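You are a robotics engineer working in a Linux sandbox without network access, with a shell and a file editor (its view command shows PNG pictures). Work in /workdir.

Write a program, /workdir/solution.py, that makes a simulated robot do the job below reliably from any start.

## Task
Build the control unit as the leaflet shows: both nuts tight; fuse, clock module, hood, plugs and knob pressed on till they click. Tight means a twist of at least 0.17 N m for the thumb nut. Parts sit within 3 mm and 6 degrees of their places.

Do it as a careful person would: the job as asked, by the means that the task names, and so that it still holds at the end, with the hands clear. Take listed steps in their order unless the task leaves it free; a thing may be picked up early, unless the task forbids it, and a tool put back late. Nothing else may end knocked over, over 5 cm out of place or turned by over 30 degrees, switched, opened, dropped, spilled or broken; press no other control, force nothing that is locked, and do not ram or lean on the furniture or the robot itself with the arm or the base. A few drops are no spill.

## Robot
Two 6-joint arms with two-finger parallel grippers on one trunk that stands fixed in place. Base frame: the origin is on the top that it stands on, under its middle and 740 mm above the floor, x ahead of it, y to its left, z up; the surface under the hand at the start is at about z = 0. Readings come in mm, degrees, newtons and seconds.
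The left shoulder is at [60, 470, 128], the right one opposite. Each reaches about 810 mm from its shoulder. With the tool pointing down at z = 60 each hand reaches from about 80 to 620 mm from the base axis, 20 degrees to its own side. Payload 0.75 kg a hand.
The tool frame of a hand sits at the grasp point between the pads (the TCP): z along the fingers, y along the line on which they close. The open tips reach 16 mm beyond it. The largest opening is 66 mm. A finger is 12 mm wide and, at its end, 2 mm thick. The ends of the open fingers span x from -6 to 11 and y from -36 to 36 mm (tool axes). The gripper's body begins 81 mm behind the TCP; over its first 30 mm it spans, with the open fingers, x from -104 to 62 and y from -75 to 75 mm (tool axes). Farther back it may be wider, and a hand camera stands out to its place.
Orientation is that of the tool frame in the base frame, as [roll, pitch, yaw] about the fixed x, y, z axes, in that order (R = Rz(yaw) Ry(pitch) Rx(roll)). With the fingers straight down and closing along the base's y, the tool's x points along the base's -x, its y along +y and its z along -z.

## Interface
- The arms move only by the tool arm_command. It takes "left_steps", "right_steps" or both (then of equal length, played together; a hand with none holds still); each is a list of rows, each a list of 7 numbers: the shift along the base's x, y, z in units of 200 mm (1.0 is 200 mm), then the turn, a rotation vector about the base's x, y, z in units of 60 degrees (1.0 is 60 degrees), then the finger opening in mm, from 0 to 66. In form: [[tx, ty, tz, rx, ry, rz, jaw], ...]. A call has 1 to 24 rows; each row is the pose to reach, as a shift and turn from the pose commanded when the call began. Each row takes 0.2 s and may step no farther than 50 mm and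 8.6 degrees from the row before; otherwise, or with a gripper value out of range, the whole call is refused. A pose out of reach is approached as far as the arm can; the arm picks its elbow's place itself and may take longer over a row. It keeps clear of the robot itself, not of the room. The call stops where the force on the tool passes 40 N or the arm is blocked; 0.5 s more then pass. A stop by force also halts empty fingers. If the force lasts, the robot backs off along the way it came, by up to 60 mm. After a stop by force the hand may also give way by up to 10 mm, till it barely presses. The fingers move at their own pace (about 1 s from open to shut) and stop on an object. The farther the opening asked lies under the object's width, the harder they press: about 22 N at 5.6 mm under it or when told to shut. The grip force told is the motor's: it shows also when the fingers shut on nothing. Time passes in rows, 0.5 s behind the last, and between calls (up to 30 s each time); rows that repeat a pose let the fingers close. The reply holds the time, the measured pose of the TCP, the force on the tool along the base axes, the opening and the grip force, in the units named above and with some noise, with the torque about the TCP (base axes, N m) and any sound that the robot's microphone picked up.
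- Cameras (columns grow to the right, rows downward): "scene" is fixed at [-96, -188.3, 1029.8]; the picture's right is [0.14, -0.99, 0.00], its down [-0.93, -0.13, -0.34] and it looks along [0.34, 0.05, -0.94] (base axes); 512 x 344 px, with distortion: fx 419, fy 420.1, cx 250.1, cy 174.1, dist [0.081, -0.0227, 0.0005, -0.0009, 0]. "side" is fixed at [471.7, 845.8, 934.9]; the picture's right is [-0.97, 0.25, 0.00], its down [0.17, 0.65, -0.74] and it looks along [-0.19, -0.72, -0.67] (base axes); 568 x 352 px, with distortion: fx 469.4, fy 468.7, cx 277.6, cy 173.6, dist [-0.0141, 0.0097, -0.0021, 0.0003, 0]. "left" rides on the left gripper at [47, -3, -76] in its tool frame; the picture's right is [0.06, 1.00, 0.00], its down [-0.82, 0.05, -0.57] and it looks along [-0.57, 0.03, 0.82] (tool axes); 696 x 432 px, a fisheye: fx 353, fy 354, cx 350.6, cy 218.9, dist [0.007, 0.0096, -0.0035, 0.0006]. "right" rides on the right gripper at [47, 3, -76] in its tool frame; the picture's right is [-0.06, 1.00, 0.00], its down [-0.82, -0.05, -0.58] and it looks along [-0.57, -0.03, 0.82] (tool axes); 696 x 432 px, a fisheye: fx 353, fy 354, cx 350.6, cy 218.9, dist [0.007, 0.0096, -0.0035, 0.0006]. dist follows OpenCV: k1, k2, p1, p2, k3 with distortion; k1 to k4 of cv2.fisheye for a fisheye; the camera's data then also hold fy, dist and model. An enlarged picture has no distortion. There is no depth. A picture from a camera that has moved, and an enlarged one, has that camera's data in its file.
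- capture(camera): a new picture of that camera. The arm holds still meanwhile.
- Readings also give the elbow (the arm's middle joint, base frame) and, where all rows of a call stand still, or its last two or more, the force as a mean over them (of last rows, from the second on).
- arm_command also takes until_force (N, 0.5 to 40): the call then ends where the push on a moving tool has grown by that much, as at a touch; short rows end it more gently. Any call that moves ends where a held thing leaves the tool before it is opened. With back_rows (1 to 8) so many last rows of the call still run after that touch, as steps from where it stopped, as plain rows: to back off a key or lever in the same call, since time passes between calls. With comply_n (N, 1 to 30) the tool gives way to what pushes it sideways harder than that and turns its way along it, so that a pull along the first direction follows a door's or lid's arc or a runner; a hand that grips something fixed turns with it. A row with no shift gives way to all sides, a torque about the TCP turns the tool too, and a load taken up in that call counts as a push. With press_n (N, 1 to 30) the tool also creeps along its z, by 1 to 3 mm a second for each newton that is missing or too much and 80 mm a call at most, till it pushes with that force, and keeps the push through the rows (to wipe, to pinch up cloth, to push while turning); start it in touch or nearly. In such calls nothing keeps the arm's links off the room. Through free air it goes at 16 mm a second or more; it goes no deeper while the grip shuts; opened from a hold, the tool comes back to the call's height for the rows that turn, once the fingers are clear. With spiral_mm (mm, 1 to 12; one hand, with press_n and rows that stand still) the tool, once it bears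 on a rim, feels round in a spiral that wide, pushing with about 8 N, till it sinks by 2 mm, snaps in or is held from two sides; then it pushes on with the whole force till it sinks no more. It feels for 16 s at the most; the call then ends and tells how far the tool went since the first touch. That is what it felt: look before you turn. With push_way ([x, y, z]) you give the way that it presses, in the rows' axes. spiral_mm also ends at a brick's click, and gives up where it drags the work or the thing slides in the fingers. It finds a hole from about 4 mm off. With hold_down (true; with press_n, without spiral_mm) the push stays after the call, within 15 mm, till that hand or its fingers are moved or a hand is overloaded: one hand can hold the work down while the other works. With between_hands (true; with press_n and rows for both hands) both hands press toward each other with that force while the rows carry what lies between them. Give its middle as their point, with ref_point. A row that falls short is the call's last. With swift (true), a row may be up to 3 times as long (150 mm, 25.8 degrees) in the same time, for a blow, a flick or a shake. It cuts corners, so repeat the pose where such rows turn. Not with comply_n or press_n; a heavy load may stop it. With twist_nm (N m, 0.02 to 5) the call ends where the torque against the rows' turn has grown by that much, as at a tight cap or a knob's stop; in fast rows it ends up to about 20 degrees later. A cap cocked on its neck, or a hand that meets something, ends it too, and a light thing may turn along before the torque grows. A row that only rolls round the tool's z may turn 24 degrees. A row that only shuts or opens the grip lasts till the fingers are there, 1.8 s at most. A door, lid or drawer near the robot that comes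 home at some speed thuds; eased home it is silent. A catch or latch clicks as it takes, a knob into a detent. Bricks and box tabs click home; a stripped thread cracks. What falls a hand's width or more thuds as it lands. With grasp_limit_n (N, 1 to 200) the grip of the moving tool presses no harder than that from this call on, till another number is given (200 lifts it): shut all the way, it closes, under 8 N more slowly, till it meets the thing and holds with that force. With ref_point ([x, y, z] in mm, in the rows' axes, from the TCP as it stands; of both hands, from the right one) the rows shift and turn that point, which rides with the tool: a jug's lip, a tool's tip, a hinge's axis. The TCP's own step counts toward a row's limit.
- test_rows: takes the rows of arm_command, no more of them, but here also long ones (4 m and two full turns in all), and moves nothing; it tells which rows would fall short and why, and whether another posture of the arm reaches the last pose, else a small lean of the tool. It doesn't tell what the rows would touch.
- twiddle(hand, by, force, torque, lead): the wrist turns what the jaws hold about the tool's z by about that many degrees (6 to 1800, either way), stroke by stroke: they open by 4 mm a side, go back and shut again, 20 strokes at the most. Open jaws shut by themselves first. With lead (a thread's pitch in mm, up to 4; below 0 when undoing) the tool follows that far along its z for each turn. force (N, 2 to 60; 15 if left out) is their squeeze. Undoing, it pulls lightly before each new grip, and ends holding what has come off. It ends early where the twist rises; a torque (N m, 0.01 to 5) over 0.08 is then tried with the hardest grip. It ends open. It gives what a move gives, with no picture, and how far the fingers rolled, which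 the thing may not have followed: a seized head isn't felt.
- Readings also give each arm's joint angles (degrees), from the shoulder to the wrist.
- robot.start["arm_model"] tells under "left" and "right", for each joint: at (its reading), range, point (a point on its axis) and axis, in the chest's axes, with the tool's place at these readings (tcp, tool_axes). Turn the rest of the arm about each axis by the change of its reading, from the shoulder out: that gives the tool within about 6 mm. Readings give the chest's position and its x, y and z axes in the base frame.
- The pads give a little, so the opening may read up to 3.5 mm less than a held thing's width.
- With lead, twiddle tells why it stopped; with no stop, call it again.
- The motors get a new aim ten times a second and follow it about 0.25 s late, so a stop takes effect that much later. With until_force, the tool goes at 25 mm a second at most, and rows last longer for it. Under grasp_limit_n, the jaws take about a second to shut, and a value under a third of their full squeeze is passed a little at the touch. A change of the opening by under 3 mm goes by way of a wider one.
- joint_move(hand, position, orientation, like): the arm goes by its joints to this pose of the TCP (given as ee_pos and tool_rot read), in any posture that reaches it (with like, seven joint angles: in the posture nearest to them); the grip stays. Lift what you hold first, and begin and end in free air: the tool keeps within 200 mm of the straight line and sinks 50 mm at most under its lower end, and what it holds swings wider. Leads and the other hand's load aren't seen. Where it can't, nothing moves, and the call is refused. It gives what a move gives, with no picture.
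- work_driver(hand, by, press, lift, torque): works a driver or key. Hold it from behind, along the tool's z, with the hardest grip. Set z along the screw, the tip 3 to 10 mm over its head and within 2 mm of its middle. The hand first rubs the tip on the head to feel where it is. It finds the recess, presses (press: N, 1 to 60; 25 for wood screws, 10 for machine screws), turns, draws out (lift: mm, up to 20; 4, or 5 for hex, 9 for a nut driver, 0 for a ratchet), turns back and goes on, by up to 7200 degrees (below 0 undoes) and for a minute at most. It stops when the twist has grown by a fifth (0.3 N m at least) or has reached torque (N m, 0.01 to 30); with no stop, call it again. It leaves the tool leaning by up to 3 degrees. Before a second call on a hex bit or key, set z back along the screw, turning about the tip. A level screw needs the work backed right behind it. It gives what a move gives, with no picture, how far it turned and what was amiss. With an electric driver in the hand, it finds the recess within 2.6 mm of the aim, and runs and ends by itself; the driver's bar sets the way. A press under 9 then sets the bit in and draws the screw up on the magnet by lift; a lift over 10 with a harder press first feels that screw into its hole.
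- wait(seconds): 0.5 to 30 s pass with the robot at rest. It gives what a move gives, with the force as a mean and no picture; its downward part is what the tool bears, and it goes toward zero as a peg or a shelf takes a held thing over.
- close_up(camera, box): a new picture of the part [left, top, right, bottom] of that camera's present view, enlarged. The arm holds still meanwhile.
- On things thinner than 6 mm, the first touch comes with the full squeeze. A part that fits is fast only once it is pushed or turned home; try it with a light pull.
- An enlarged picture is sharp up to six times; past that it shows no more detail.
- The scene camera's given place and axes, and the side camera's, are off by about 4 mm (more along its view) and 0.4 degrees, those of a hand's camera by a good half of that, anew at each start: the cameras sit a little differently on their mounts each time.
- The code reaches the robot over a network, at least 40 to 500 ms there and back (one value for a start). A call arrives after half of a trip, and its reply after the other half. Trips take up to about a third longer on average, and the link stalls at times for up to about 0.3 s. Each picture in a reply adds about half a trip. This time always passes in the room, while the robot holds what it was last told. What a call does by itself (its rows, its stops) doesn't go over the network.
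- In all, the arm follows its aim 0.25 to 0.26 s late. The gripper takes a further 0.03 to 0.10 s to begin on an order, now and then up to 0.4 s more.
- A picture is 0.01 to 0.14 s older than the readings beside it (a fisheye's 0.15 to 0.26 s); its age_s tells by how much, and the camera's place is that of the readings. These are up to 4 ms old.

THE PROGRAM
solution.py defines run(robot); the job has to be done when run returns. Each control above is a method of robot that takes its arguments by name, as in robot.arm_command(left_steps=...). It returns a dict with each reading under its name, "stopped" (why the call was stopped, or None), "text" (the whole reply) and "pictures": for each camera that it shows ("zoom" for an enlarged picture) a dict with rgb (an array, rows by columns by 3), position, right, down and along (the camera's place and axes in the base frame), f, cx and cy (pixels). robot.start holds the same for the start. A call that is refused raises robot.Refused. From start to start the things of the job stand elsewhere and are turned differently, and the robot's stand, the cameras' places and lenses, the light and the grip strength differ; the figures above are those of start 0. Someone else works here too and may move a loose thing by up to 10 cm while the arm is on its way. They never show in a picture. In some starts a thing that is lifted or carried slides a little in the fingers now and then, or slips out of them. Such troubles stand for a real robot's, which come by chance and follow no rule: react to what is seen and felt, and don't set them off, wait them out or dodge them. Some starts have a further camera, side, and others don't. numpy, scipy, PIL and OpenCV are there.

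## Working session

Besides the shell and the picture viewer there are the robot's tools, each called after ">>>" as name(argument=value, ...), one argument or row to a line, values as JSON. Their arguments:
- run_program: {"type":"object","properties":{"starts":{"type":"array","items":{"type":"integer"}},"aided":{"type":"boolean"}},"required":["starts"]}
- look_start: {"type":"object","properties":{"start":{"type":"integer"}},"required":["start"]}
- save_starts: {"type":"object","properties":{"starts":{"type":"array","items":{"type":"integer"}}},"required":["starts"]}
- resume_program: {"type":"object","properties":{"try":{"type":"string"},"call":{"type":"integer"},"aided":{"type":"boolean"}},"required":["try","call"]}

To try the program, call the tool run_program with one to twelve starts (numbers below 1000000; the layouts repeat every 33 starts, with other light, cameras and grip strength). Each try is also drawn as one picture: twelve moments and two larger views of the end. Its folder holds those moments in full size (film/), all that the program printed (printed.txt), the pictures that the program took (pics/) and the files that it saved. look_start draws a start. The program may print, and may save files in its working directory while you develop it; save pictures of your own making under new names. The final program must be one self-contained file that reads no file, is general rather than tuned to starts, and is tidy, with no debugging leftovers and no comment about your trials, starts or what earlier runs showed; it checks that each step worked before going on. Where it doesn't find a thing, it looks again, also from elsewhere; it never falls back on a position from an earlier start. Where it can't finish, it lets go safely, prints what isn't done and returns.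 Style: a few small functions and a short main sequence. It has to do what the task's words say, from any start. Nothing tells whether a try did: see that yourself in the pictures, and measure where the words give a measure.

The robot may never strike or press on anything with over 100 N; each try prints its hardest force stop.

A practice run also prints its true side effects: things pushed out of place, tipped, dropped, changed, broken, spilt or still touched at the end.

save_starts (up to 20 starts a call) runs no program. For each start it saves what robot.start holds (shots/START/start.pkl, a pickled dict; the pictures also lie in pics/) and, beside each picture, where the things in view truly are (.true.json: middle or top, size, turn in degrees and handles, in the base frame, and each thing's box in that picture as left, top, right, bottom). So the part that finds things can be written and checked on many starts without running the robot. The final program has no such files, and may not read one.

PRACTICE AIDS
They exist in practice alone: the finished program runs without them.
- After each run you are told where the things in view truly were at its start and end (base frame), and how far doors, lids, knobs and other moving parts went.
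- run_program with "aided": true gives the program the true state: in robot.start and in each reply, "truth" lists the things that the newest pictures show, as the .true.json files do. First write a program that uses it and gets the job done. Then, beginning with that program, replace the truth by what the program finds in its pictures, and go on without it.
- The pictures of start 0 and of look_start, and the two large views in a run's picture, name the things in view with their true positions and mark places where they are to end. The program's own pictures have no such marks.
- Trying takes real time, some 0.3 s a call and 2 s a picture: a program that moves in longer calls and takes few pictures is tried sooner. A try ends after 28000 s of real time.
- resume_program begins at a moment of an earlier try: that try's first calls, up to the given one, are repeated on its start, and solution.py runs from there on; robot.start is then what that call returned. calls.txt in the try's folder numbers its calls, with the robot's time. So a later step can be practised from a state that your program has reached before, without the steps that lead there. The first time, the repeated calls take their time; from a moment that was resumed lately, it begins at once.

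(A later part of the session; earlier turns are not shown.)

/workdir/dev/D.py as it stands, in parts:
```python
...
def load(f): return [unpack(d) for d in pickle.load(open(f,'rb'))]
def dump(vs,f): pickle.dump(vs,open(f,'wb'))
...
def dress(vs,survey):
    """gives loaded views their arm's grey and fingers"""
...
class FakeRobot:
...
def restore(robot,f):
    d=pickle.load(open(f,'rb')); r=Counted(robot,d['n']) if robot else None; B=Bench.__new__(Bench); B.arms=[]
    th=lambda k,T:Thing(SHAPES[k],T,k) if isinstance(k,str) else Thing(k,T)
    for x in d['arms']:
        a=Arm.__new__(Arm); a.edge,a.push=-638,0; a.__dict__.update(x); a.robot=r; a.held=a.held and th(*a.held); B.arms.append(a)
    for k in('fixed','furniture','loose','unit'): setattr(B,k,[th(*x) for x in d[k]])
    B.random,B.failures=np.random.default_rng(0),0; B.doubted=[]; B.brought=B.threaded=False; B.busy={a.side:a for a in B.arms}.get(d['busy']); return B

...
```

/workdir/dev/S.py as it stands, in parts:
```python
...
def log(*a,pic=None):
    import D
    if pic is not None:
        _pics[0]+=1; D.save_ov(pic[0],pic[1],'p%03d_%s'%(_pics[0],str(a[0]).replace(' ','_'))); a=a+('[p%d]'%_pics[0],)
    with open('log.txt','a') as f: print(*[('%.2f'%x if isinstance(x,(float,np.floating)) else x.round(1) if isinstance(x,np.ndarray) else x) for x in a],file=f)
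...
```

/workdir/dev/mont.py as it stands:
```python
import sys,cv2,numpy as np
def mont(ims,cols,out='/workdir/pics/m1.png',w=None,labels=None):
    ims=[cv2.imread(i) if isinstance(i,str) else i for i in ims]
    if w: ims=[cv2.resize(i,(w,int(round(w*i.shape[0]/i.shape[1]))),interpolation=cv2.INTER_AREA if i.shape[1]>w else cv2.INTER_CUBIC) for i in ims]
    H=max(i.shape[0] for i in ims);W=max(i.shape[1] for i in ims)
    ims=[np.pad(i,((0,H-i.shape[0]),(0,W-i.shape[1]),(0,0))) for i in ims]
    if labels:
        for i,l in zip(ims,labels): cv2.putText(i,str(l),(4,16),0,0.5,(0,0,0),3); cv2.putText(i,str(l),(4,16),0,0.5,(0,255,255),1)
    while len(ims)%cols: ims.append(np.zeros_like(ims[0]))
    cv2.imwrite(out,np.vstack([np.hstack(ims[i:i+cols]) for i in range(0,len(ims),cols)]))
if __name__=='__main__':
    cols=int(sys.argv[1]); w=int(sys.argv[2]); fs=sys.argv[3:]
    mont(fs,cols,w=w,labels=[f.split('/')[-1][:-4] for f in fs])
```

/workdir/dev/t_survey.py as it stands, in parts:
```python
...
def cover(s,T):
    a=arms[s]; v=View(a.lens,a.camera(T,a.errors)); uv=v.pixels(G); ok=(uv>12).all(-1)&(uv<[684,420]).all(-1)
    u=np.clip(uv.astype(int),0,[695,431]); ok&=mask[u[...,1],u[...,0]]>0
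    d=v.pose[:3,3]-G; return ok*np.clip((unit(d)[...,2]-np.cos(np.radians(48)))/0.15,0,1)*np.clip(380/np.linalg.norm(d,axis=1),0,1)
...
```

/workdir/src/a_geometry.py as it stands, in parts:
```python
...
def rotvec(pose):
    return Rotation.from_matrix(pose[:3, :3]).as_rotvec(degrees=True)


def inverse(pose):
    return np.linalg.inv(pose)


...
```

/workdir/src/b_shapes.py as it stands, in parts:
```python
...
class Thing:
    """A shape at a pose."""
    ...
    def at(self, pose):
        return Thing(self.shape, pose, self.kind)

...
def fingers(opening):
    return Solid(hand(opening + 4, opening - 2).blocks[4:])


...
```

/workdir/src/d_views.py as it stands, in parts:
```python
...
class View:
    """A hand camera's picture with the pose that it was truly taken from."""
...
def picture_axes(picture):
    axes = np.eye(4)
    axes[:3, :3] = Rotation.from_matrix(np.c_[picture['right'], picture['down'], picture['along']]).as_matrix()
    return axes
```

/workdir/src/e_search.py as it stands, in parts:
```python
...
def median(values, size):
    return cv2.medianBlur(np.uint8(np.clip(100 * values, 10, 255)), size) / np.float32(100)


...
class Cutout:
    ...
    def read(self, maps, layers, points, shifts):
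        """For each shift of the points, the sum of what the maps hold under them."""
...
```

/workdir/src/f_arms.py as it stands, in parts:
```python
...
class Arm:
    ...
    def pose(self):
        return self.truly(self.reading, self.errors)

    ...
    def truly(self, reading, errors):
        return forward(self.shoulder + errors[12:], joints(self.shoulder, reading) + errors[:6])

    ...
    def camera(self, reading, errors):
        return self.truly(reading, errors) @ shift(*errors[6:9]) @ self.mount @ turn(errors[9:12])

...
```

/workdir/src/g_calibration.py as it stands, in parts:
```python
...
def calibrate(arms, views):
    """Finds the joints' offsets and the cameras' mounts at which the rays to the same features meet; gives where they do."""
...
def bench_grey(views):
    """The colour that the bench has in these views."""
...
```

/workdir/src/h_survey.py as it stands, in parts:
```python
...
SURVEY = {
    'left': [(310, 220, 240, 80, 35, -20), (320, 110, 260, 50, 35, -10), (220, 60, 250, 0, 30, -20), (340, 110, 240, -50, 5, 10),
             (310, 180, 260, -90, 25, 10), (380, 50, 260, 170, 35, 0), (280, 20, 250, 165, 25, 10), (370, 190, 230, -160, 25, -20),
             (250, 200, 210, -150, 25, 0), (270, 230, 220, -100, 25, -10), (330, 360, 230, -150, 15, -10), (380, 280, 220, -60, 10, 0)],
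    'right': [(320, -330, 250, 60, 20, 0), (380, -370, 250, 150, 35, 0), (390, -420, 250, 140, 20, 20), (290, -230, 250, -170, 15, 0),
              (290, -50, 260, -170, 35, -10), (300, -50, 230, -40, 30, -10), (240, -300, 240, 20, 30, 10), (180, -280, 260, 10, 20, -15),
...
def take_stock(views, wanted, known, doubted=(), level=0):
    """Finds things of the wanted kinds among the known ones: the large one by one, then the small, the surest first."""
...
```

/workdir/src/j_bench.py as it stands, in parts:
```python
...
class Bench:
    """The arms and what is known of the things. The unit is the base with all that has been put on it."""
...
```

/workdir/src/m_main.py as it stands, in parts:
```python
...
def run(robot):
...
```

View /workdir/pics/m2.png

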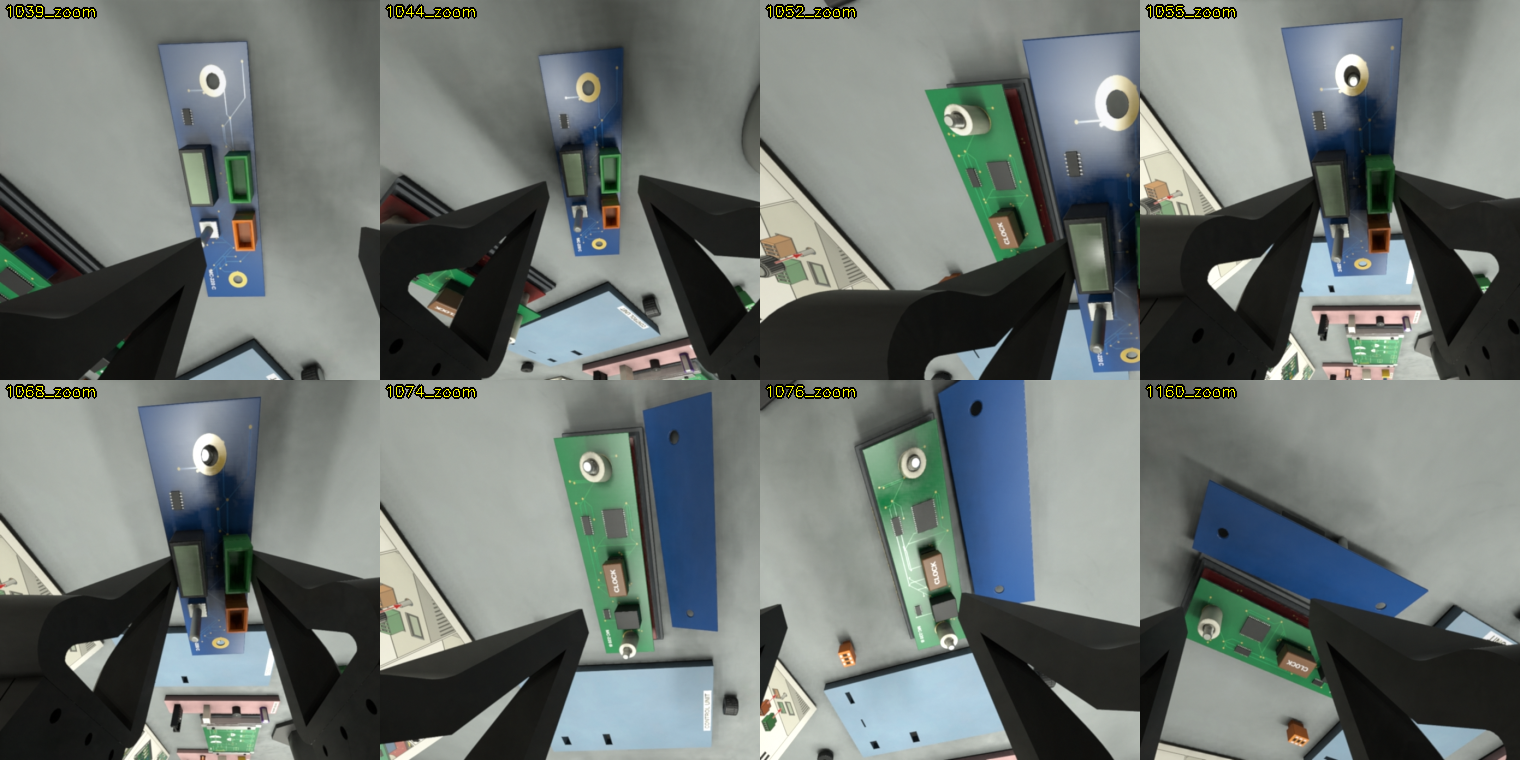

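View /workdir/pics/m1.png

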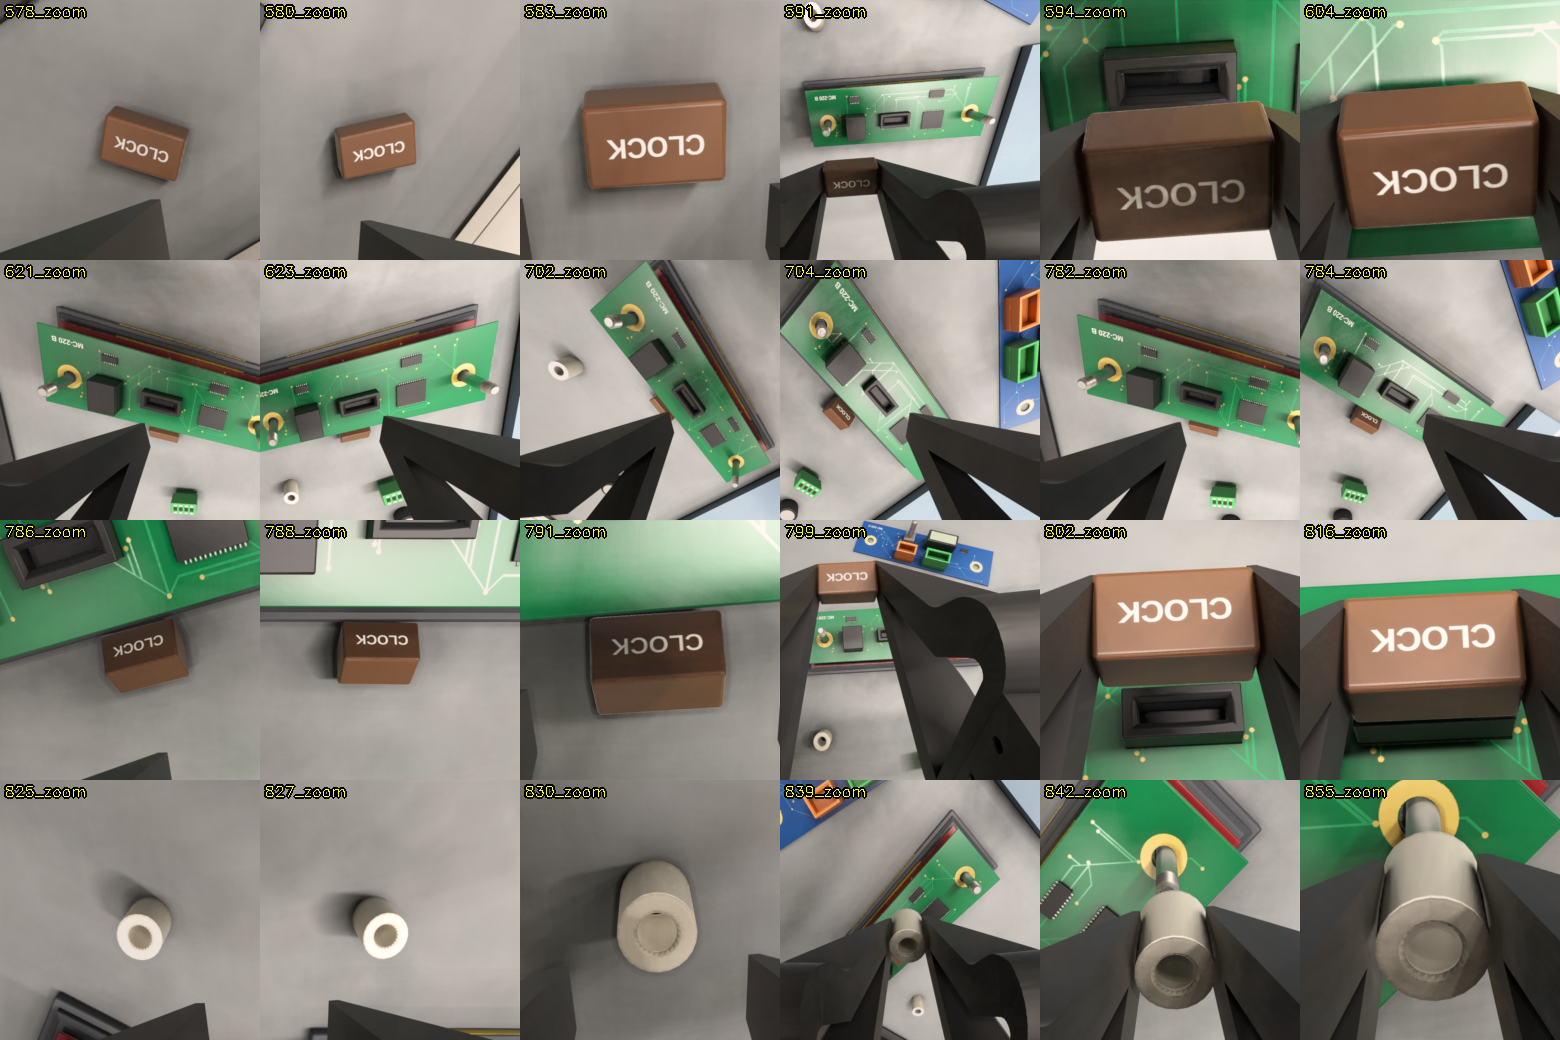

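```bash
cd /workdir; for s in 62 72 67; do echo $s; ls runs/043_start$s/pics | grep zoom.png | sed 's/_zoom.png//' | sort -n | head -70 | tr '\n' ' '; echo; done; for s in 35 38 44 46 51 55 62 63 65 67 72; do echo -n "$s calls after last picture: "; tac runs/043_start$s/calls.txt | awk '/close_up/{print NR-1; exit}'; done
python3 - <<'E'
import glob,re
import numpy as np
steps=['supply','fuse','spacer','spacer','logic','clock','spacer','spacer','display','nut','nut','hood','plug','plug','knob']
rows={}
for f in sorted(glob.glob('/workdir/runs/03[45]_*/log.txt')+glob.glob('/workdir/runs/028_*/log.txt')):
    k=0; L=open(f).read().split('\n')
    for i,l in enumerate(L):
        if l.startswith('checkpoint'): k=int(l.split()[1])
        if l.startswith('probe'):
            a=[[float(x) for x in re.findall(r'-?[\d.]+',g)] for g in re.findall(r'\[([^\]]*)\]',l)]
            nxt=next((m for m in L[i+1:] if m.startswith(('home','track','TROUBLE'))),'')
            j=L.index(nxt,i); snap=any('snap' in m for m in L[i:j])
            rows.setdefault(steps[k],[]).append((min(a[1]),max(a[1]),a[2][2],nxt.split()[1] if nxt.startswith('home') else 'retry',snap,f.split('/')[-2][-2:]))
for k,r in rows.items():
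    print(k,len(r),' '.join('%.1f/%.1f,%.0fN,%s%s(%s)'%(a,b,c,d[:4],'s'*e,s) for a,b,c,d,e,s in sorted(r) if a<3.3 or d=='retry' or float(d)>2.5),'| median',np.median([x[0] for x in r]),'max',max(x[0] for x in r),'home',np.percentile([float(x[3]) for x in r if x[3]!='retry'],[0,10,50,90,100]).round(1)); print()
E
```

```text
62
094 096 099 110 113 121 131 134 136 138 142 228 230 234 255 257 260 270 273 291 305 311 316 326 329 335 344 347 350 352 355 363 366 375 384 386 390 392 395 404 407 414 422 424 426 428 431 440 443 474 476 479 499 501 504 513 517 523 530 532 535 537 540 549 552 558 565 567 569 571 
72
090 092 095 105 108 115 125 127 131 133 136 158 160 164 183 186 189 200 203 217 230 233 315 317 319 321 325 414 416 419 421 425 445 447 450 460 463 476 487 489 569 571 573 575 579 601 603 609 617 620 665 668 671 679 682 688 697 699 703 705 709 718 721 727 736 738 740 742 745 753 
67
095 097 100 111 114 129 139 141 145 147 150 174 176 180 192 195 213 218 221 228 240 242 324 326 328 330 333 335 339 349 352 362 371 373 377 385 388 414 426 428 432 434 439 447 450 464 476 478 480 482 485 496 499 519 529 531 535 537 541 551 554 577 579 582 590 593 600 608 611 613 
35 calls after last picture: 10
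38 calls after last picture: 14
44 calls after last picture: 9
46 calls after last picture: 13
51 calls after last picture: 11
55 calls after last picture: 75
62 calls after last picture: 16
63 calls after last picture: 12
65 calls after last picture: 17
67 calls after last picture: 10
72 calls after last picture: 10
supply 32  | median 4.55 max 8.3 home [-0.3  0.   0.6  0.9  1.9]

fuse 21 0.4/0.5,13N,retr(19) | median 4.1 max 5.0 home [-3.3 -1.5  0.5  1.5  2.3]

spacer 120 0.1/0.1,9N,retr(37) 0.8/0.8,10N,retr(40) 0.8/0.9,8N,retr(24) 1.2/1.2,7N,retr(14) 1.7/1.7,8N,30.0(29) | median 4.9 max 10.4 home [-0.6 -0.2  0.3  1.  30.1]

logic 31 -1.0/0.8,10N,retr(24) 0.1/0.6,8N,retr(33) 3.2/4.5,1N,-0.0(26) | median 4.4 max 7.7 home [-1.1 -0.1  0.5  1.   1.2]

clock 15 4.6/6.0,4N,retr(22) | median 4.6 max 5.0 home [-1.5 -1.4 -0.6  0.2  2.3]

display 28  | median 4.5 max 6.0 home [-0.7 -0.5  0.4  1.   1.1]

nut 58 1.1/1.2,11N,retr(t5) 1.9/2.2,9N,6.17(23) 1.9/2.3,9N,6.00(31) 2.2/2.3,9N,6.00(42) 2.2/2.6,7N,5.83(24) 2.4/2.5,8N,5.77(24) 2.5/2.6,11N,5.67(14) 2.5/2.7,7N,5.62(19) 2.5/2.7,8N,5.65(37) 2.5/2.8,7N,5.56(12) 2.6/2.8,8N,5.52(t2) 2.6/2.8,10N,5.49(43) 2.6/2.8,11N,5.50(15) 2.6/3.1,7N,5.28(41) 2.7/2.8,13N,5.47(19) 2.8/2.9,11N,5.34(21) 2.8/3.0,9N,5.31(33) 2.8/3.0,11N,5.30(36) 2.8/3.0,11N,5.38(37) 2.9/2.9,9N,5.31(25) 2.9/3.0,8N,5.22(14) 2.9/3.0,8N,5.25(27) 2.9/3.0,9N,5.29(30) 2.9/3.0,9N,5.25(29) 2.9/3.1,8N,5.21(42) 3.0/3.0,8N,5.26(28) 3.0/3.1,7N,5.16(t5) 3.0/3.1,8N,5.18(17) 3.0/3.1,8N,5.19(33) 3.0/3.1,9N,5.16(28) 3.0/3.4,10N,5.07(39) 3.1/3.1,8N,5.00(40) 3.1/3.5,10N,5.35(t5) 3.2/3.2,8N,5.03(15) 3.2/3.2,9N,5.00(17) 3.2/3.2,9N,4.99(20) 3.2/3.2,11N,5.02(30) 3.2/3.3,8N,4.98(39) 3.2/3.3,8N,4.97(16) 3.2/3.4,9N,4.95(25) 3.2/3.6,7N,4.85(23) 3.3/3.4,9N,4.84(13) 3.3/3.4,10N,4.91(43) 3.3/3.4,11N,4.88(t2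) 3.3/3.5,9N,4.83(16) 3.3/3.5,10N,4.89(12) 3.4/3.5,7N,retr(25) 3.4/3.5,8N,4.77(36) 3.4/3.5,9N,4.77(27) 3.4/3.5,13N,4.75(26) 3.4/3.6,13N,4.74(40) 3.5/3.5,7N,4.71(21) 3.5/3.6,8N,4.63(29) 3.5/3.7,9N,4.65(41) 3.6/3.7,8N,4.57(13) 3.8/4.0,9N,4.33(31) 4.0/4.0,3N,3.89(26) 4.1/4.3,7N,3.99(20) | median 3.0 max 4.1 home [3.9 4.7 5.2 5.7 6.2]

hood 15 3.0/5.3,4N,-0.5s(13) 3.1/5.1,5N,-1.0s(19) | median 4.0 max 5.2 home [-1.7 -1.3 -1.  -0.4 -0.4]

plug 54 3.1/3.2,5N,0.17s(24) | median 4.35 max 6.5 home [-1.4 -0.4  0.5  1.3  2.2]

knob 34 0.2/0.3,16N,retr(40) 0.5/0.5,13N,retr(40) 0.6/0.6,14N,retr(40) 0.6/0.6,15N,retr(40) 0.6/0.7,14N,retr(40) 0.9/0.9,17N,retr(40) 1.7/4.6,16N,4.44s(40) | median 5.35 max 7.6 home [-2.4 -2.1 -1.4 -0.4  4.4]
```

```bash
cd /workdir; python3 dev/mont.py 8 200 $(P=runs/043_start62/pics; for i in 270 273 291 305 311 316 326 329; do echo $P/${i}_zoom.png; done) $(P=runs/043_start72/pics; for i in 189 200 203 217 230 233 321 325 450 460 463 476 487 489 573 579 609 617 620 665 668 671 679 682; do echo $P/${i}_zoom.png; done) $(P=runs/043_start67/pics; for i in 180 192 195 213 218 221 228 240 242 333 339 349 352 362 371 373; do echo $P/${i}_zoom.png; done)
```

```text
(no output)
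```

View /workdir/pics/m1.png

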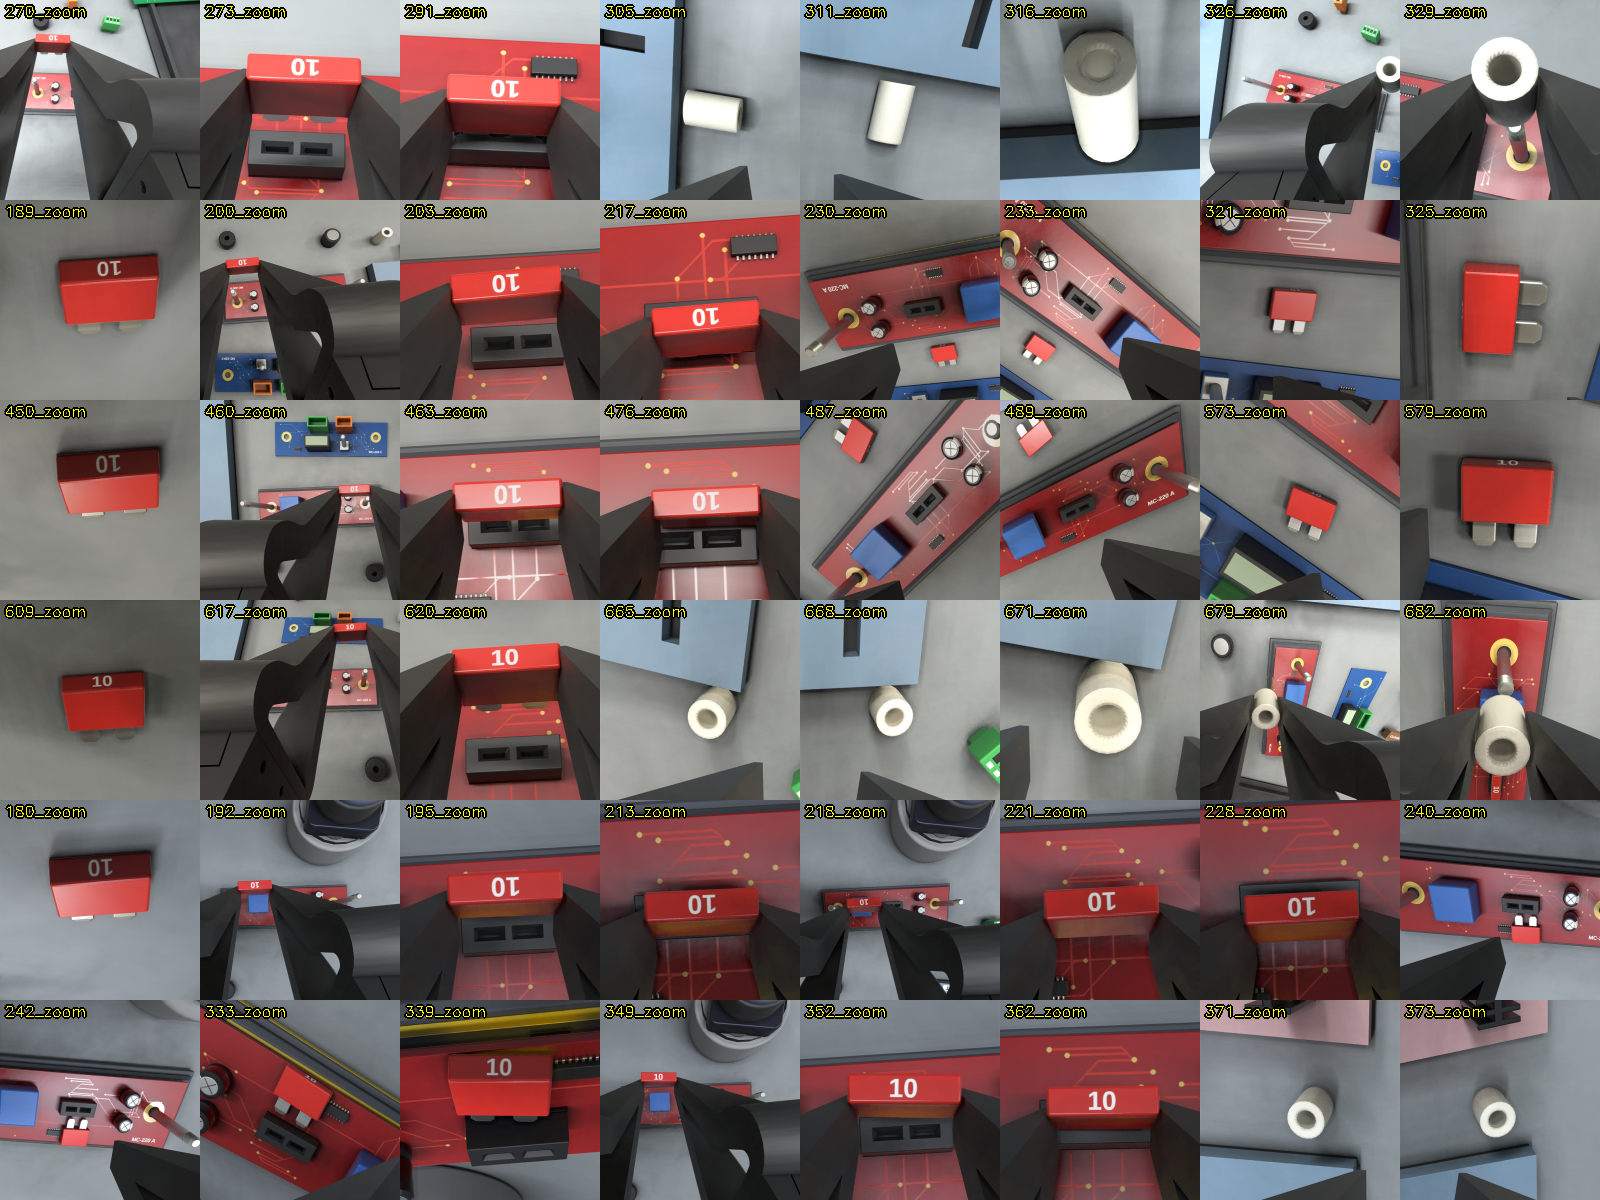

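```bash
cd /workdir; cat > dev/replay.py <<'E'
"""rebuilds arms and views of a run of the tidy file from its pictures"""
import sys; sys.path[:0]=['/workdir/dev']
from D import *
def pic_of(f):
    pic=json.load(open(f[:-3]+'json')); pic['rgb']=cv2.imread(f)[...,::-1].copy(); return pic
def view_of(f,arm,jaw):
    pic=pic_of(f); cam=picture_axes(pic); cam[:3,3]=pic['position']; reading=cam@inverse(arm.given)
    v=View(pic,arm.camera(reading,arm.errors)); v.arm=arm; v.reading=reading; v.tool=arm.truly(reading,arm.errors); v.cover=[Thing(fingers(jaw),v.tool)]; v.jaw=jaw; return v
def bench_of(run):
    s=int(run.split('start')[-1]); B=Bench(FakeRobot(s)); views=[]
    for a in B.arms:
        cam=picture_axes(a.lens); cam[:3,3]=a.lens['position']; a.given=inverse(a.reading)@cam
        fs=sorted(glob.glob(run+'/pics/*_%s.png'%a.side),key=lambda f:int(f.split('/')[-1].split('_')[0]))[1:1+len(SURVEY[a.side])]
        views+=[view_of(f,a,66) for f in fs]
    c=run+'/cal.pkl'
    if not os.path.exists(c):
        P=calibrate(B.arms,views)
        dump((P,[(a.errors,bench_grey([v for v in views if v.arm is a])) for a in B.arms]),c)
    B.cloud,E=pickle.load(open(c,'rb'))
    for a,(e,g) in zip(B.arms,E): a.errors,a.grey=e,g
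    for v in views: v.pose=v.arm.camera(v.reading,v.arm.errors); v.cover=[v.cover[0].at(v.arm.truly(v.reading,v.arm.errors))]
    B.views=views; B.zoom=lambda i,side,jaw:view_of(run+'/pics/%03d_zoom.png'%i,B.arms[side=='r'],jaw)
    return B
if __name__=='__main__':
    for s in sys.argv[1:]:
        B=bench_of('/workdir/runs/043_start'+s); P=B.cloud
        for a in B.arms: print(s,a.side,a.errors,a.given[:3,3])
        for k in ('base','tray','hood'):
            t,=take_stock(B.views,[k],B.fixed); print(' ',k,t.pose[:3,3],rotvec(t.pose))
E
cat runs/043_start73/pics/005_left.json 2>/dev/null || ls runs/043_start73/pics | head -12
```

```text
000_left.json
000_left.png
000_right.json
000_right.png
000_scene.json
000_scene.png
000_side.json
000_side.png
007_left.json
007_left.png
010_left.json
010_left.png
```

>>> save_starts(
  starts=[44,67,72,73,55,62,51,65],
)

```text
shots/44: start.pkl, pics/000_scene.true.json, pics/000_right.true.json, pics/000_left.true.json, pics/000_side.true.json
shots/67: start.pkl, pics/000_scene.true.json, pics/000_right.true.json, pics/000_left.true.json, pics/000_side.true.json
shots/72: start.pkl, pics/000_scene.true.json, pics/000_right.true.json, pics/000_left.true.json, pics/000_side.true.json
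shots/73: start.pkl, pics/000_scene.true.json, pics/000_right.true.json, pics/000_left.true.json, pics/000_side.true.json
shots/55: start.pkl, pics/000_scene.true.json, pics/000_right.true.json, pics/000_left.true.json, pics/000_side.true.json
shots/62: start.pkl, pics/000_scene.true.json, pics/000_right.true.json, pics/000_left.true.json, pics/000_side.true.json
shots/51: start.pkl, pics/000_scene.true.json, pics/000_right.true.json, pics/000_left.true.json, pics/000_side.true.json
shots/65: start.pkl, pics/000_scene.true.json, pics/000_right.true.json, pics/000_left.true.json, pics/000_side.true.json
```

```bash
cd /workdir; cat runs/043_start73/pics/007_left.json; echo; (python3 dev/replay.py 73 72 > /tmp/w/a.txt 2>&1 & python3 dev/replay.py 44 67 > /tmp/w/b.txt 2>&1; wait); cat /tmp/w/a.txt /tmp/w/b.txt; for f in runs/03[45]_*/log.txt; do echo -n "${f:14:2}: "; grep "^track" $f | sed 's/.*\] \(-\?[0-9.]*\) [0-9]* [0-9.]* [0-9.]* \[p.*/\1/' | python3 -c "
import sys,numpy as np; a=np.array([float(x) for x in sys.stdin]); print(np.percentile(a,[0,25,50,75,100]).round(1),end='; ')"; done
```

```text
{"position": [283.8, 228.4, 322.3], "right": [-0.9456, 0.1176, -0.3033], "down": [0.1204, 0.9927, 0.0096], "along": [0.3023, -0.0274, -0.9528], "f": 353.0, "cx": 350.6, "cy": 218.9, "fy": 354.0, "dist": [0.007, 0.0096, -0.0035, 0.0006], "model": "fisheye", "age_s": 0.228}
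calibration [[ 0.74  0.2   0.04 -2.03  2.32  1.25  0.32 -0.47  0.85  0.04 -0.2  -0.13 -0.31  1.81 -0.16]
 [-1.36  0.43  0.36  4.75  1.01 -0.26 -3.33 -0.24  1.43 -0.07  0.   -0.    0.31 -1.81  0.16]] 2948 5471
73 left [ 0.74  0.2   0.04 -2.03  2.32  1.25  0.32 -0.47  0.85  0.04 -0.2  -0.13 -0.31  1.81 -0.16] [ 46.99  -3.71 -76.03]
73 right [-1.36  0.43  0.36  4.75  1.01 -0.26 -3.33 -0.24  1.43 -0.07  0.   -0.    0.31 -1.81  0.16] [ 46.05   1.68 -75.7 ]
  base [284.24 -47.17  -4.02] [ 0.73  0.18 89.9 ]
  tray [313.77 138.34  -3.05] [0.46 0.61 0.11]
  hood [ 268.65 -439.99   -1.63] [ 0.27  1.55 93.99]
calibration [[-0.61  0.08  0.11  2.76  0.68  2.01 -5.25 -0.7   7.14 -0.18 -0.12 -0.06 -0.47 -0.09 -0.59]
 [-0.34 -0.08 -0.23  2.03  0.51  0.38 -2.21 -0.89 -1.85 -0.24  0.02  0.02  0.47  0.09  0.59]] 3317 5848
72 left [-0.61  0.08  0.11  2.76  0.68  2.01 -5.25 -0.7   7.14 -0.18 -0.12 -0.06 -0.47 -0.09 -0.59] [ 46.93  -3.5  -75.82]
72 right [-0.34 -0.08 -0.23  2.03  0.51  0.38 -2.21 -0.89 -1.85 -0.24  0.02  0.02  0.47  0.09  0.59] [ 45.66   1.63 -75.9 ]
  base [243.84 -40.73   0.39] [ -0.55  -0.1  -82.95]
  tray [299.37 152.7    0.42] [-0.29  0.36  6.89]
  hood [ 233.23 -497.52    2.19] [-0.33 -0.12 64.54]
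calibration [[-0.35  0.23 -0.13  1.79 -0.39 -0.4   3.66  0.28 -5.09  0.35  0.06  0.03  0.2  -0.33  0.51]
 [ 0.75  0.35 -0.56 -1.72 -1.07 -0.02 -2.97 -0.76 -1.38 -0.3   0.02  0.02 -0.2   0.33 -0.51]] 3503 6344
44 left [-0.35  0.23 -0.13  1.79 -0.39 -0.4   3.66  0.28 -5.09  0.35  0.06  0.03  0.2  -0.33  0.51] [ 46.34  -2.81 -75.82]
44 right [ 0.75  0.35 -0.56 -1.72 -1.07 -0.02 -2.97 -0.76 -1.38 -0.3   0.02  0.02 -0.2   0.33 -0.51] [ 45.98   3.8  -75.95]
  base [248.6  -44.79   0.33] [ -0.37  -0.13 -93.45]
  tray [326.07 140.08   0.79] [0.24 0.21 0.26]
  hood [ 351.59 -458.      0.52] [ -0.04  -0.15 162.93]
calibration [[-0.53  0.53 -0.77  0.35 -0.18  0.85 -1.77 -0.79  2.16 -0.27 -0.3  -0.19 -0.66  1.24  0.5 ]
 [-0.8   0.01  0.25  1.47  0.29  0.88 -1.66 -1.6  -3.32  0.2  -0.13 -0.07  0.66 -1.24 -0.5 ]] 3478 5921
67 left [-0.53  0.53 -0.77  0.35 -0.18  0.85 -1.77 -0.79  2.16 -0.27 -0.3  -0.19 -0.66  1.24  0.5 ] [ 46.37  -2.13 -75.78]
67 right [-0.8   0.01  0.25  1.47  0.29  0.88 -1.66 -1.6  -3.32  0.2  -0.13 -0.07  0.66 -1.24 -0.5 ] [ 46.83   4.38 -76.02]
  base [113.3  -39.4   -0.52] [ 0.02 -0.32 97.87]
  tray [322.83  89.08   0.07] [ 0.18  0.16 -0.35]
  hood [ 306.8  -531.12   -1.9 ] [  0.38   0.06 113.45]
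20: [-2.4 -0.7 -0.3 -0.1  0.1]; 21: [-1.4 -0.8 -0.7 -0.1  0.7]; 22: [-0.8 -0.4 -0.2  0.1  0.1]; 23: [-0.5 -0.   0.4  0.5  1.2]; 24: [0.2 1.1 1.3 1.6 2.2]; 25: [-0.9 -0.3  0.   0.2  0.4]; 26: [-2.  -1.4 -1.  -0.7  0.1]; 27: [-1.1 -0.4 -0.1  0.1  0.5]; 28: [-1.2 -0.5 -0.2  0.1  0.6]; 29: [-1.8 -1.1 -0.8 -0.4  1.1]; 30: [-1.1 -0.5 -0.2  0.   0.8]; 31: [-2.2 -1.6 -1.3 -1.  -0.3]; 32: [-0.5  0.1  0.2  1.2  1.3]; 33: [-1.2  0.   0.3  0.5  1. ]; 34: [-0.9 -0.3  0.2  0.5  0.6]; 36: [-2.2 -1.1 -0.7 -0.3  0.5]; 37: [-0.6 -0.2  0.3  0.9  2.1]; 39: [-0.7  0.1  0.3  0.6  1. ]; 40: [-2.  -1.5 -1.1 -0.7 -0. ]; 41: [-2.  -1.2 -0.9 -0.6  0.2]; 42: [-0.8  0.1  0.3  0.4  1.2]; 43: [-1.6 -0.9 -0.5 -0.4  0.4]; 
```

```bash
cd /workdir; cat > /tmp/w/t4.py <<'E'
import sys; sys.path[:0]=['/workdir/dev']
from replay import *
ims=[]
for s in ('73','72','44','67'):
    P=pickle.load(open('/workdir/runs/043_start%s/cal.pkl'%s,'rb'))[0]
    Q=P[(P[:,0]<470)&(abs(P[:,2]-5)<15)]
    print(s,len(P),np.histogram(Q[:,2],np.arange(-10,21))[0])
    im=np.zeros((300,1300,3),np.uint8)
    for z in (0,14): cv2.line(im,(0,200-z*8),(1300,200-z*8),(90,90,90))
    for p in Q: cv2.circle(im,(int(650-p[1]),int(200-8*p[2])),1,(255,int(p[0]/2),int(255-p[0]/2)),-1)
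    ims.append(im)
cv2.imwrite('/workdir/pics/m1.png',np.vstack(ims))
E
python3 /tmp/w/t4.py; cat > /tmp/w/t5.py <<'E'
import sys; sys.path[:0]=['/workdir/dev']
from D import *
for r in sorted(glob.glob('/workdir/runs/03[45]_start*')):
    B=restore(None,r+'/ck_1.pkl'); sv=load(r+'/survey0.pkl'); dress(sv,sv)
    b,=take_stock(sv,['base'],B.fixed+B.furniture)
    import re
    z={}
    side='?'
    for l in open(r+'/log.txt'):
        if l.startswith('examine'): side=l.split()[1]
        if l.startswith('track'): z.setdefault(side,[]).append(float(l.split(']')[1].split()[0]))
    print(r[-2:],*['%s %.1f'%(t.kind,t.pose[2,3]) for t in [b]+B.furniture+[t for t in B.loose if t.kind=='hood'] if t.kind],{k:float(np.median(v).round(1)) for k,v in sorted(z.items())},B.arms[0].errors[[1,2,4,8]],B.arms[1].errors[[1,2,4,8]],flush=True)
E
python3 /tmp/w/t5.py
```

```text
73 2346 [ 3  4  7  8 14 13 40 37 46 68 36 46 38 38 38 33 48 78 72 62 96 63 44 33 17 13 19 12 22 16]
72 2742 [  0   0   0   1   4   0   7   5  15  13  31  57  67  61  39  38  21  25  29  50  58  71 100 143 145  87  45  31  23  20]
44 2916 [  0   1   2   1   0   1   2   8  17  22  37  70  80  49  29  32  27  23  23  28  45  34  59 103  96  53  29  35  21  21]
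67 2818 [  0   2   3   5   0   3   5  12  25  16  33  24  32  29  16  22  17  23  20  49  72  96 126 138  93  38  26  20  19  10]
20 base -1.3 tray 0.2 foam 0.6 rack -1.0 hood -0.7 {'left': -0.5, 'right': -0.2} [ 0.13 -0.11  0.83  1.95] [ 0.19  0.03 -1.28 -1.67]
21 base -0.2 tray 0.3 rack -1.0 hood -0.9 {'?': -0.3, 'left': -0.7, 'right': 0.2} [-0.14  0.21 -1.46  1.38] [ 0.13  0.09 -0.59  0.42]
22 base -0.0 tray 1.8 foam 2.3 rack -0.0 hood -0.5 {'left': -0.2, 'right': -0.1} [ 0.18 -0.53 -1.03 -3.9 ] [ 0.04 -0.24 -1.16  2.3 ]
23 base -0.3 tray 1.5 foam 1.6 rack 0.3 hood 0.7 {'left': -0.2, 'right': 0.4} [-0.26 -0.05 -1.93  0.51] [-0.18 -0.07  0.49  2.93]
24 base 0.9 tray 3.8 foam 4.0 rack 0.4 hood -0.0 {'left': 1.3, 'right': 1.5} [-0.38 -0.3  -0.52  3.88] [-0.12 -0.44 -0.19  0.31]
25 base -0.7 tray 1.1 foam 1.4 rack -0.3 hood 0.7 {'left': -0.1, 'right': 0.0} [-0.05 -0.21 -0.57 -2.87] [-0.21  0.08  0.17 -0.89]
26 base -2.2 tray 0.2 foam 0.9 rack -2.1 hood -1.2 {'?': -1.9, 'left': -0.9, 'right': -1.0} [ 0.31 -0.66 -1.06 -2.35] [-0.16  0.69 -0.55  2.91]
27 base 0.1 tray 0.7 foam 0.8 rack -1.2 hood -1.3 {'left': -0.2, 'right': -0.0} [ 0.27 -0.28  0.74  1.1 ] [ 0.11  0.05  0.02 -2.19]
28 base -0.6 tray 0.6 foam -0.3 rack 0.7 hood 2.2 {'left': -0.0, 'right': -0.8} [ 0.2  -0.31  1.14 -5.6 ] [-0.44  0.02 -1.73  2.92]
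29 base 0.7 tray 0.3 foam -0.8 rack -0.5 hood 0.5 {'left': -0.6, 'right': -0.8} [ 0.23  0.28 -2.49  0.58] [ 0.39 -0.58 -2.58  1.14]
30 base -0.1 tray -0.2 foam -0.3 rack -1.0 hood 0.0 {'left': -0.1, 'right': -0.3} [ 0.17  0.12 -1.7   0.58] [ 0.29 -0.33  0.72  0.38]
31 base -1.7 tray -1.5 foam -1.8 rack -2.3 hood -1.3 {'left': -0.5, 'right': -1.4} [ 0.5  -0.12 -0.16  2.82] [ 0.32 -0.29 -1.36 -4.67]
32 base 0.8 tray 1.0 foam 0.9 rack 0.2 hood 7.6 {'left': -0.4, 'right': 0.5} [ 0.23 -0.31  3.1   0.36] [ 0.37 -0.18  1.29 -0.75]
33 base -0.2 tray 1.7 foam 1.5 rack -0.4 hood 0.2 {'left': 0.3, 'right': 0.3} [-0.39  0.1   0.08 -2.34] [-0.26  0.17 -1.62 -0.36]
34 base -0.6 tray -0.2 foam -0.1 rack -1.2 hood -1.4 {'right': 0.2} [ 0.36 -0.74 -0.18  1.63] [ 0.07  0.26  0.27 -2.2 ]
36 base -0.8 tray 0.3 foam 0.4 rack -0.9 hood -2.0 {'left': -1.1, 'right': -0.3} [ 0.24 -0.51 -2.07 -2.61] [ 0.08  0.09 -1.3   2.31]
37 base 2.0 tray 1.5 foam 1.6 rack 0.8 hood 0.8 {'left': 0.9, 'right': -0.1} [-0.23  0.15  2.45 -1.68] [-0.11 -0.1   0.36 -3.12]
39 base 0.4 tray 0.9 foam 0.5 rack 1.6 hood 2.5 {'left': 0.9, 'right': 0.3} [-0.01  0.07  0.7   0.75] [-0.1  -0.22  0.52 -1.02]
40 base -1.8 tray -0.1 foam 1.5 rack -2.8 hood -2.3 {'left': -1.6, 'right': -1.0} [-0.    0.06  2.35 -0.24] [-0.08  0.37  1.04 -0.34]
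41 base -1.2 tray -0.6 foam -0.6 rack -1.3 hood -2.5 {'left': -1.0, 'right': -0.8} [ 0.39 -0.26 -0.97  0.17] [ 0.46 -0.19  0.33 -0.43]
42 base 0.5 tray 1.3 foam 1.4 rack 0.0 hood 1.1 {'left': 0.3, 'right': 0.3} [ 0.03 -0.29  0.3   2.21] [-0.05 -0.09  1.05 -2.15]
43 base -0.9 tray 0.4 foam 1.2 rack -1.8 hood -1.2 {'left': -1.1, 'right': -0.4} [-0.11  0.07  1.37  1.47] [ 0.03 -0.07 -1.66  2.01]
```

View /workdir/pics/m1.png

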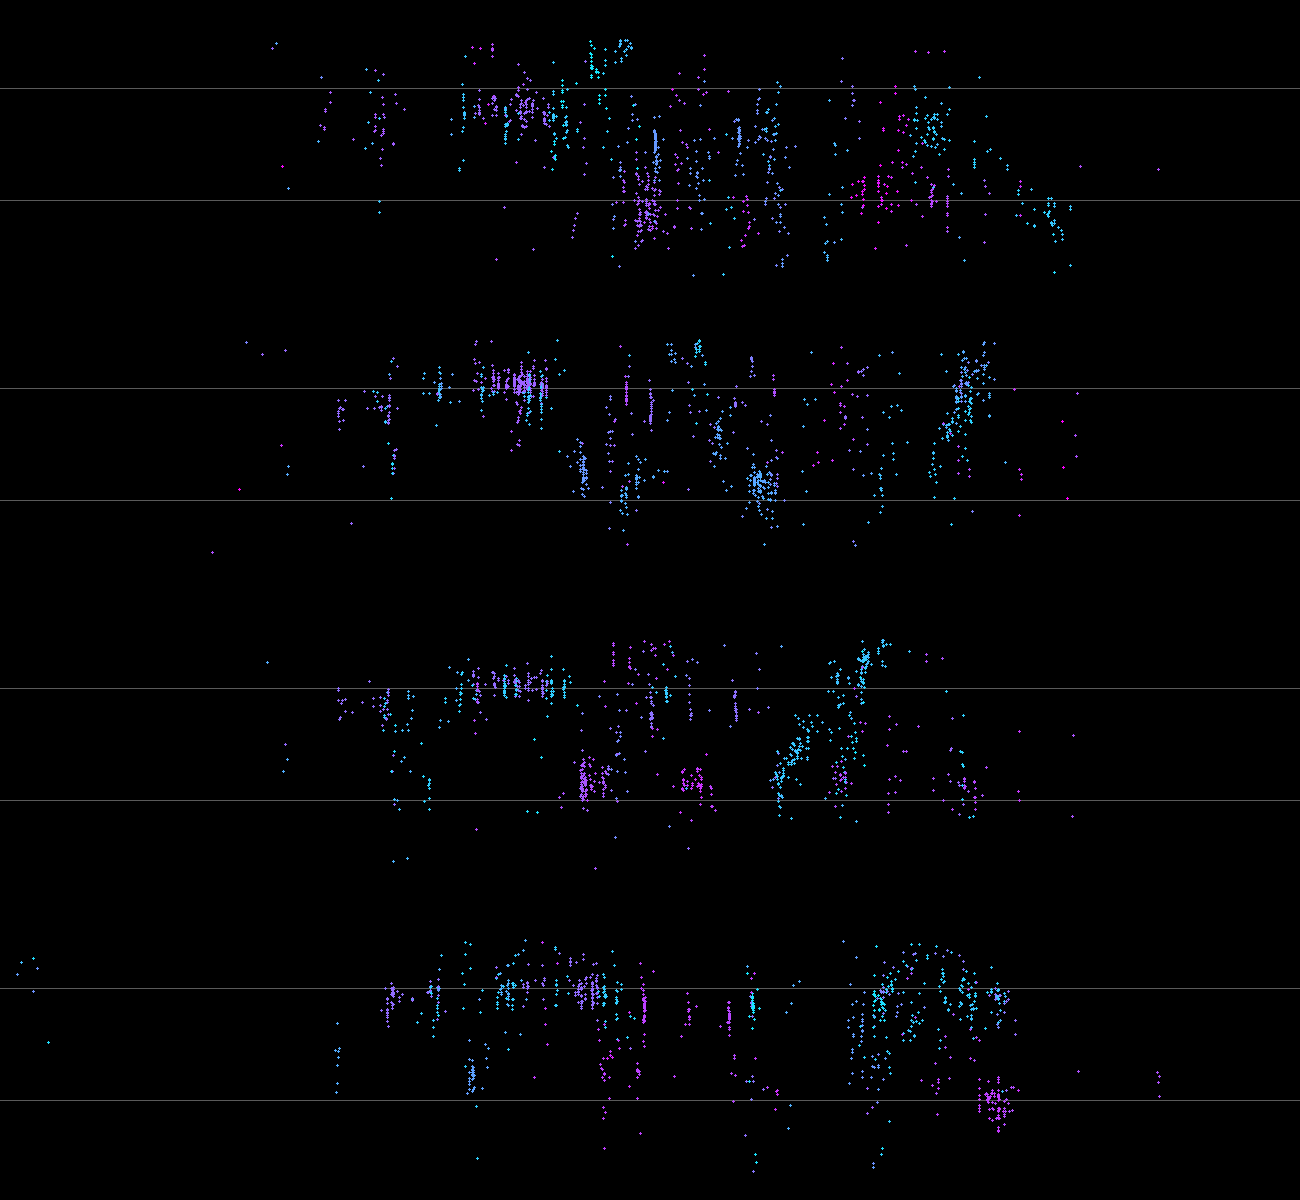

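```bash
cd /workdir; python3 dev/mont.py 5 320 $(P=runs/043_start44/pics; for i in 421 430 433 441 532 1182 1191 1194 1206 1212 1214 1295 1308 1311 1326; do echo $P/${i}_zoom.png; done)  $(P=runs/043_start73/pics; for i in 110 113 130 776 790; do echo $P/${i}_zoom.png; done)
```

```text
(no output)
```

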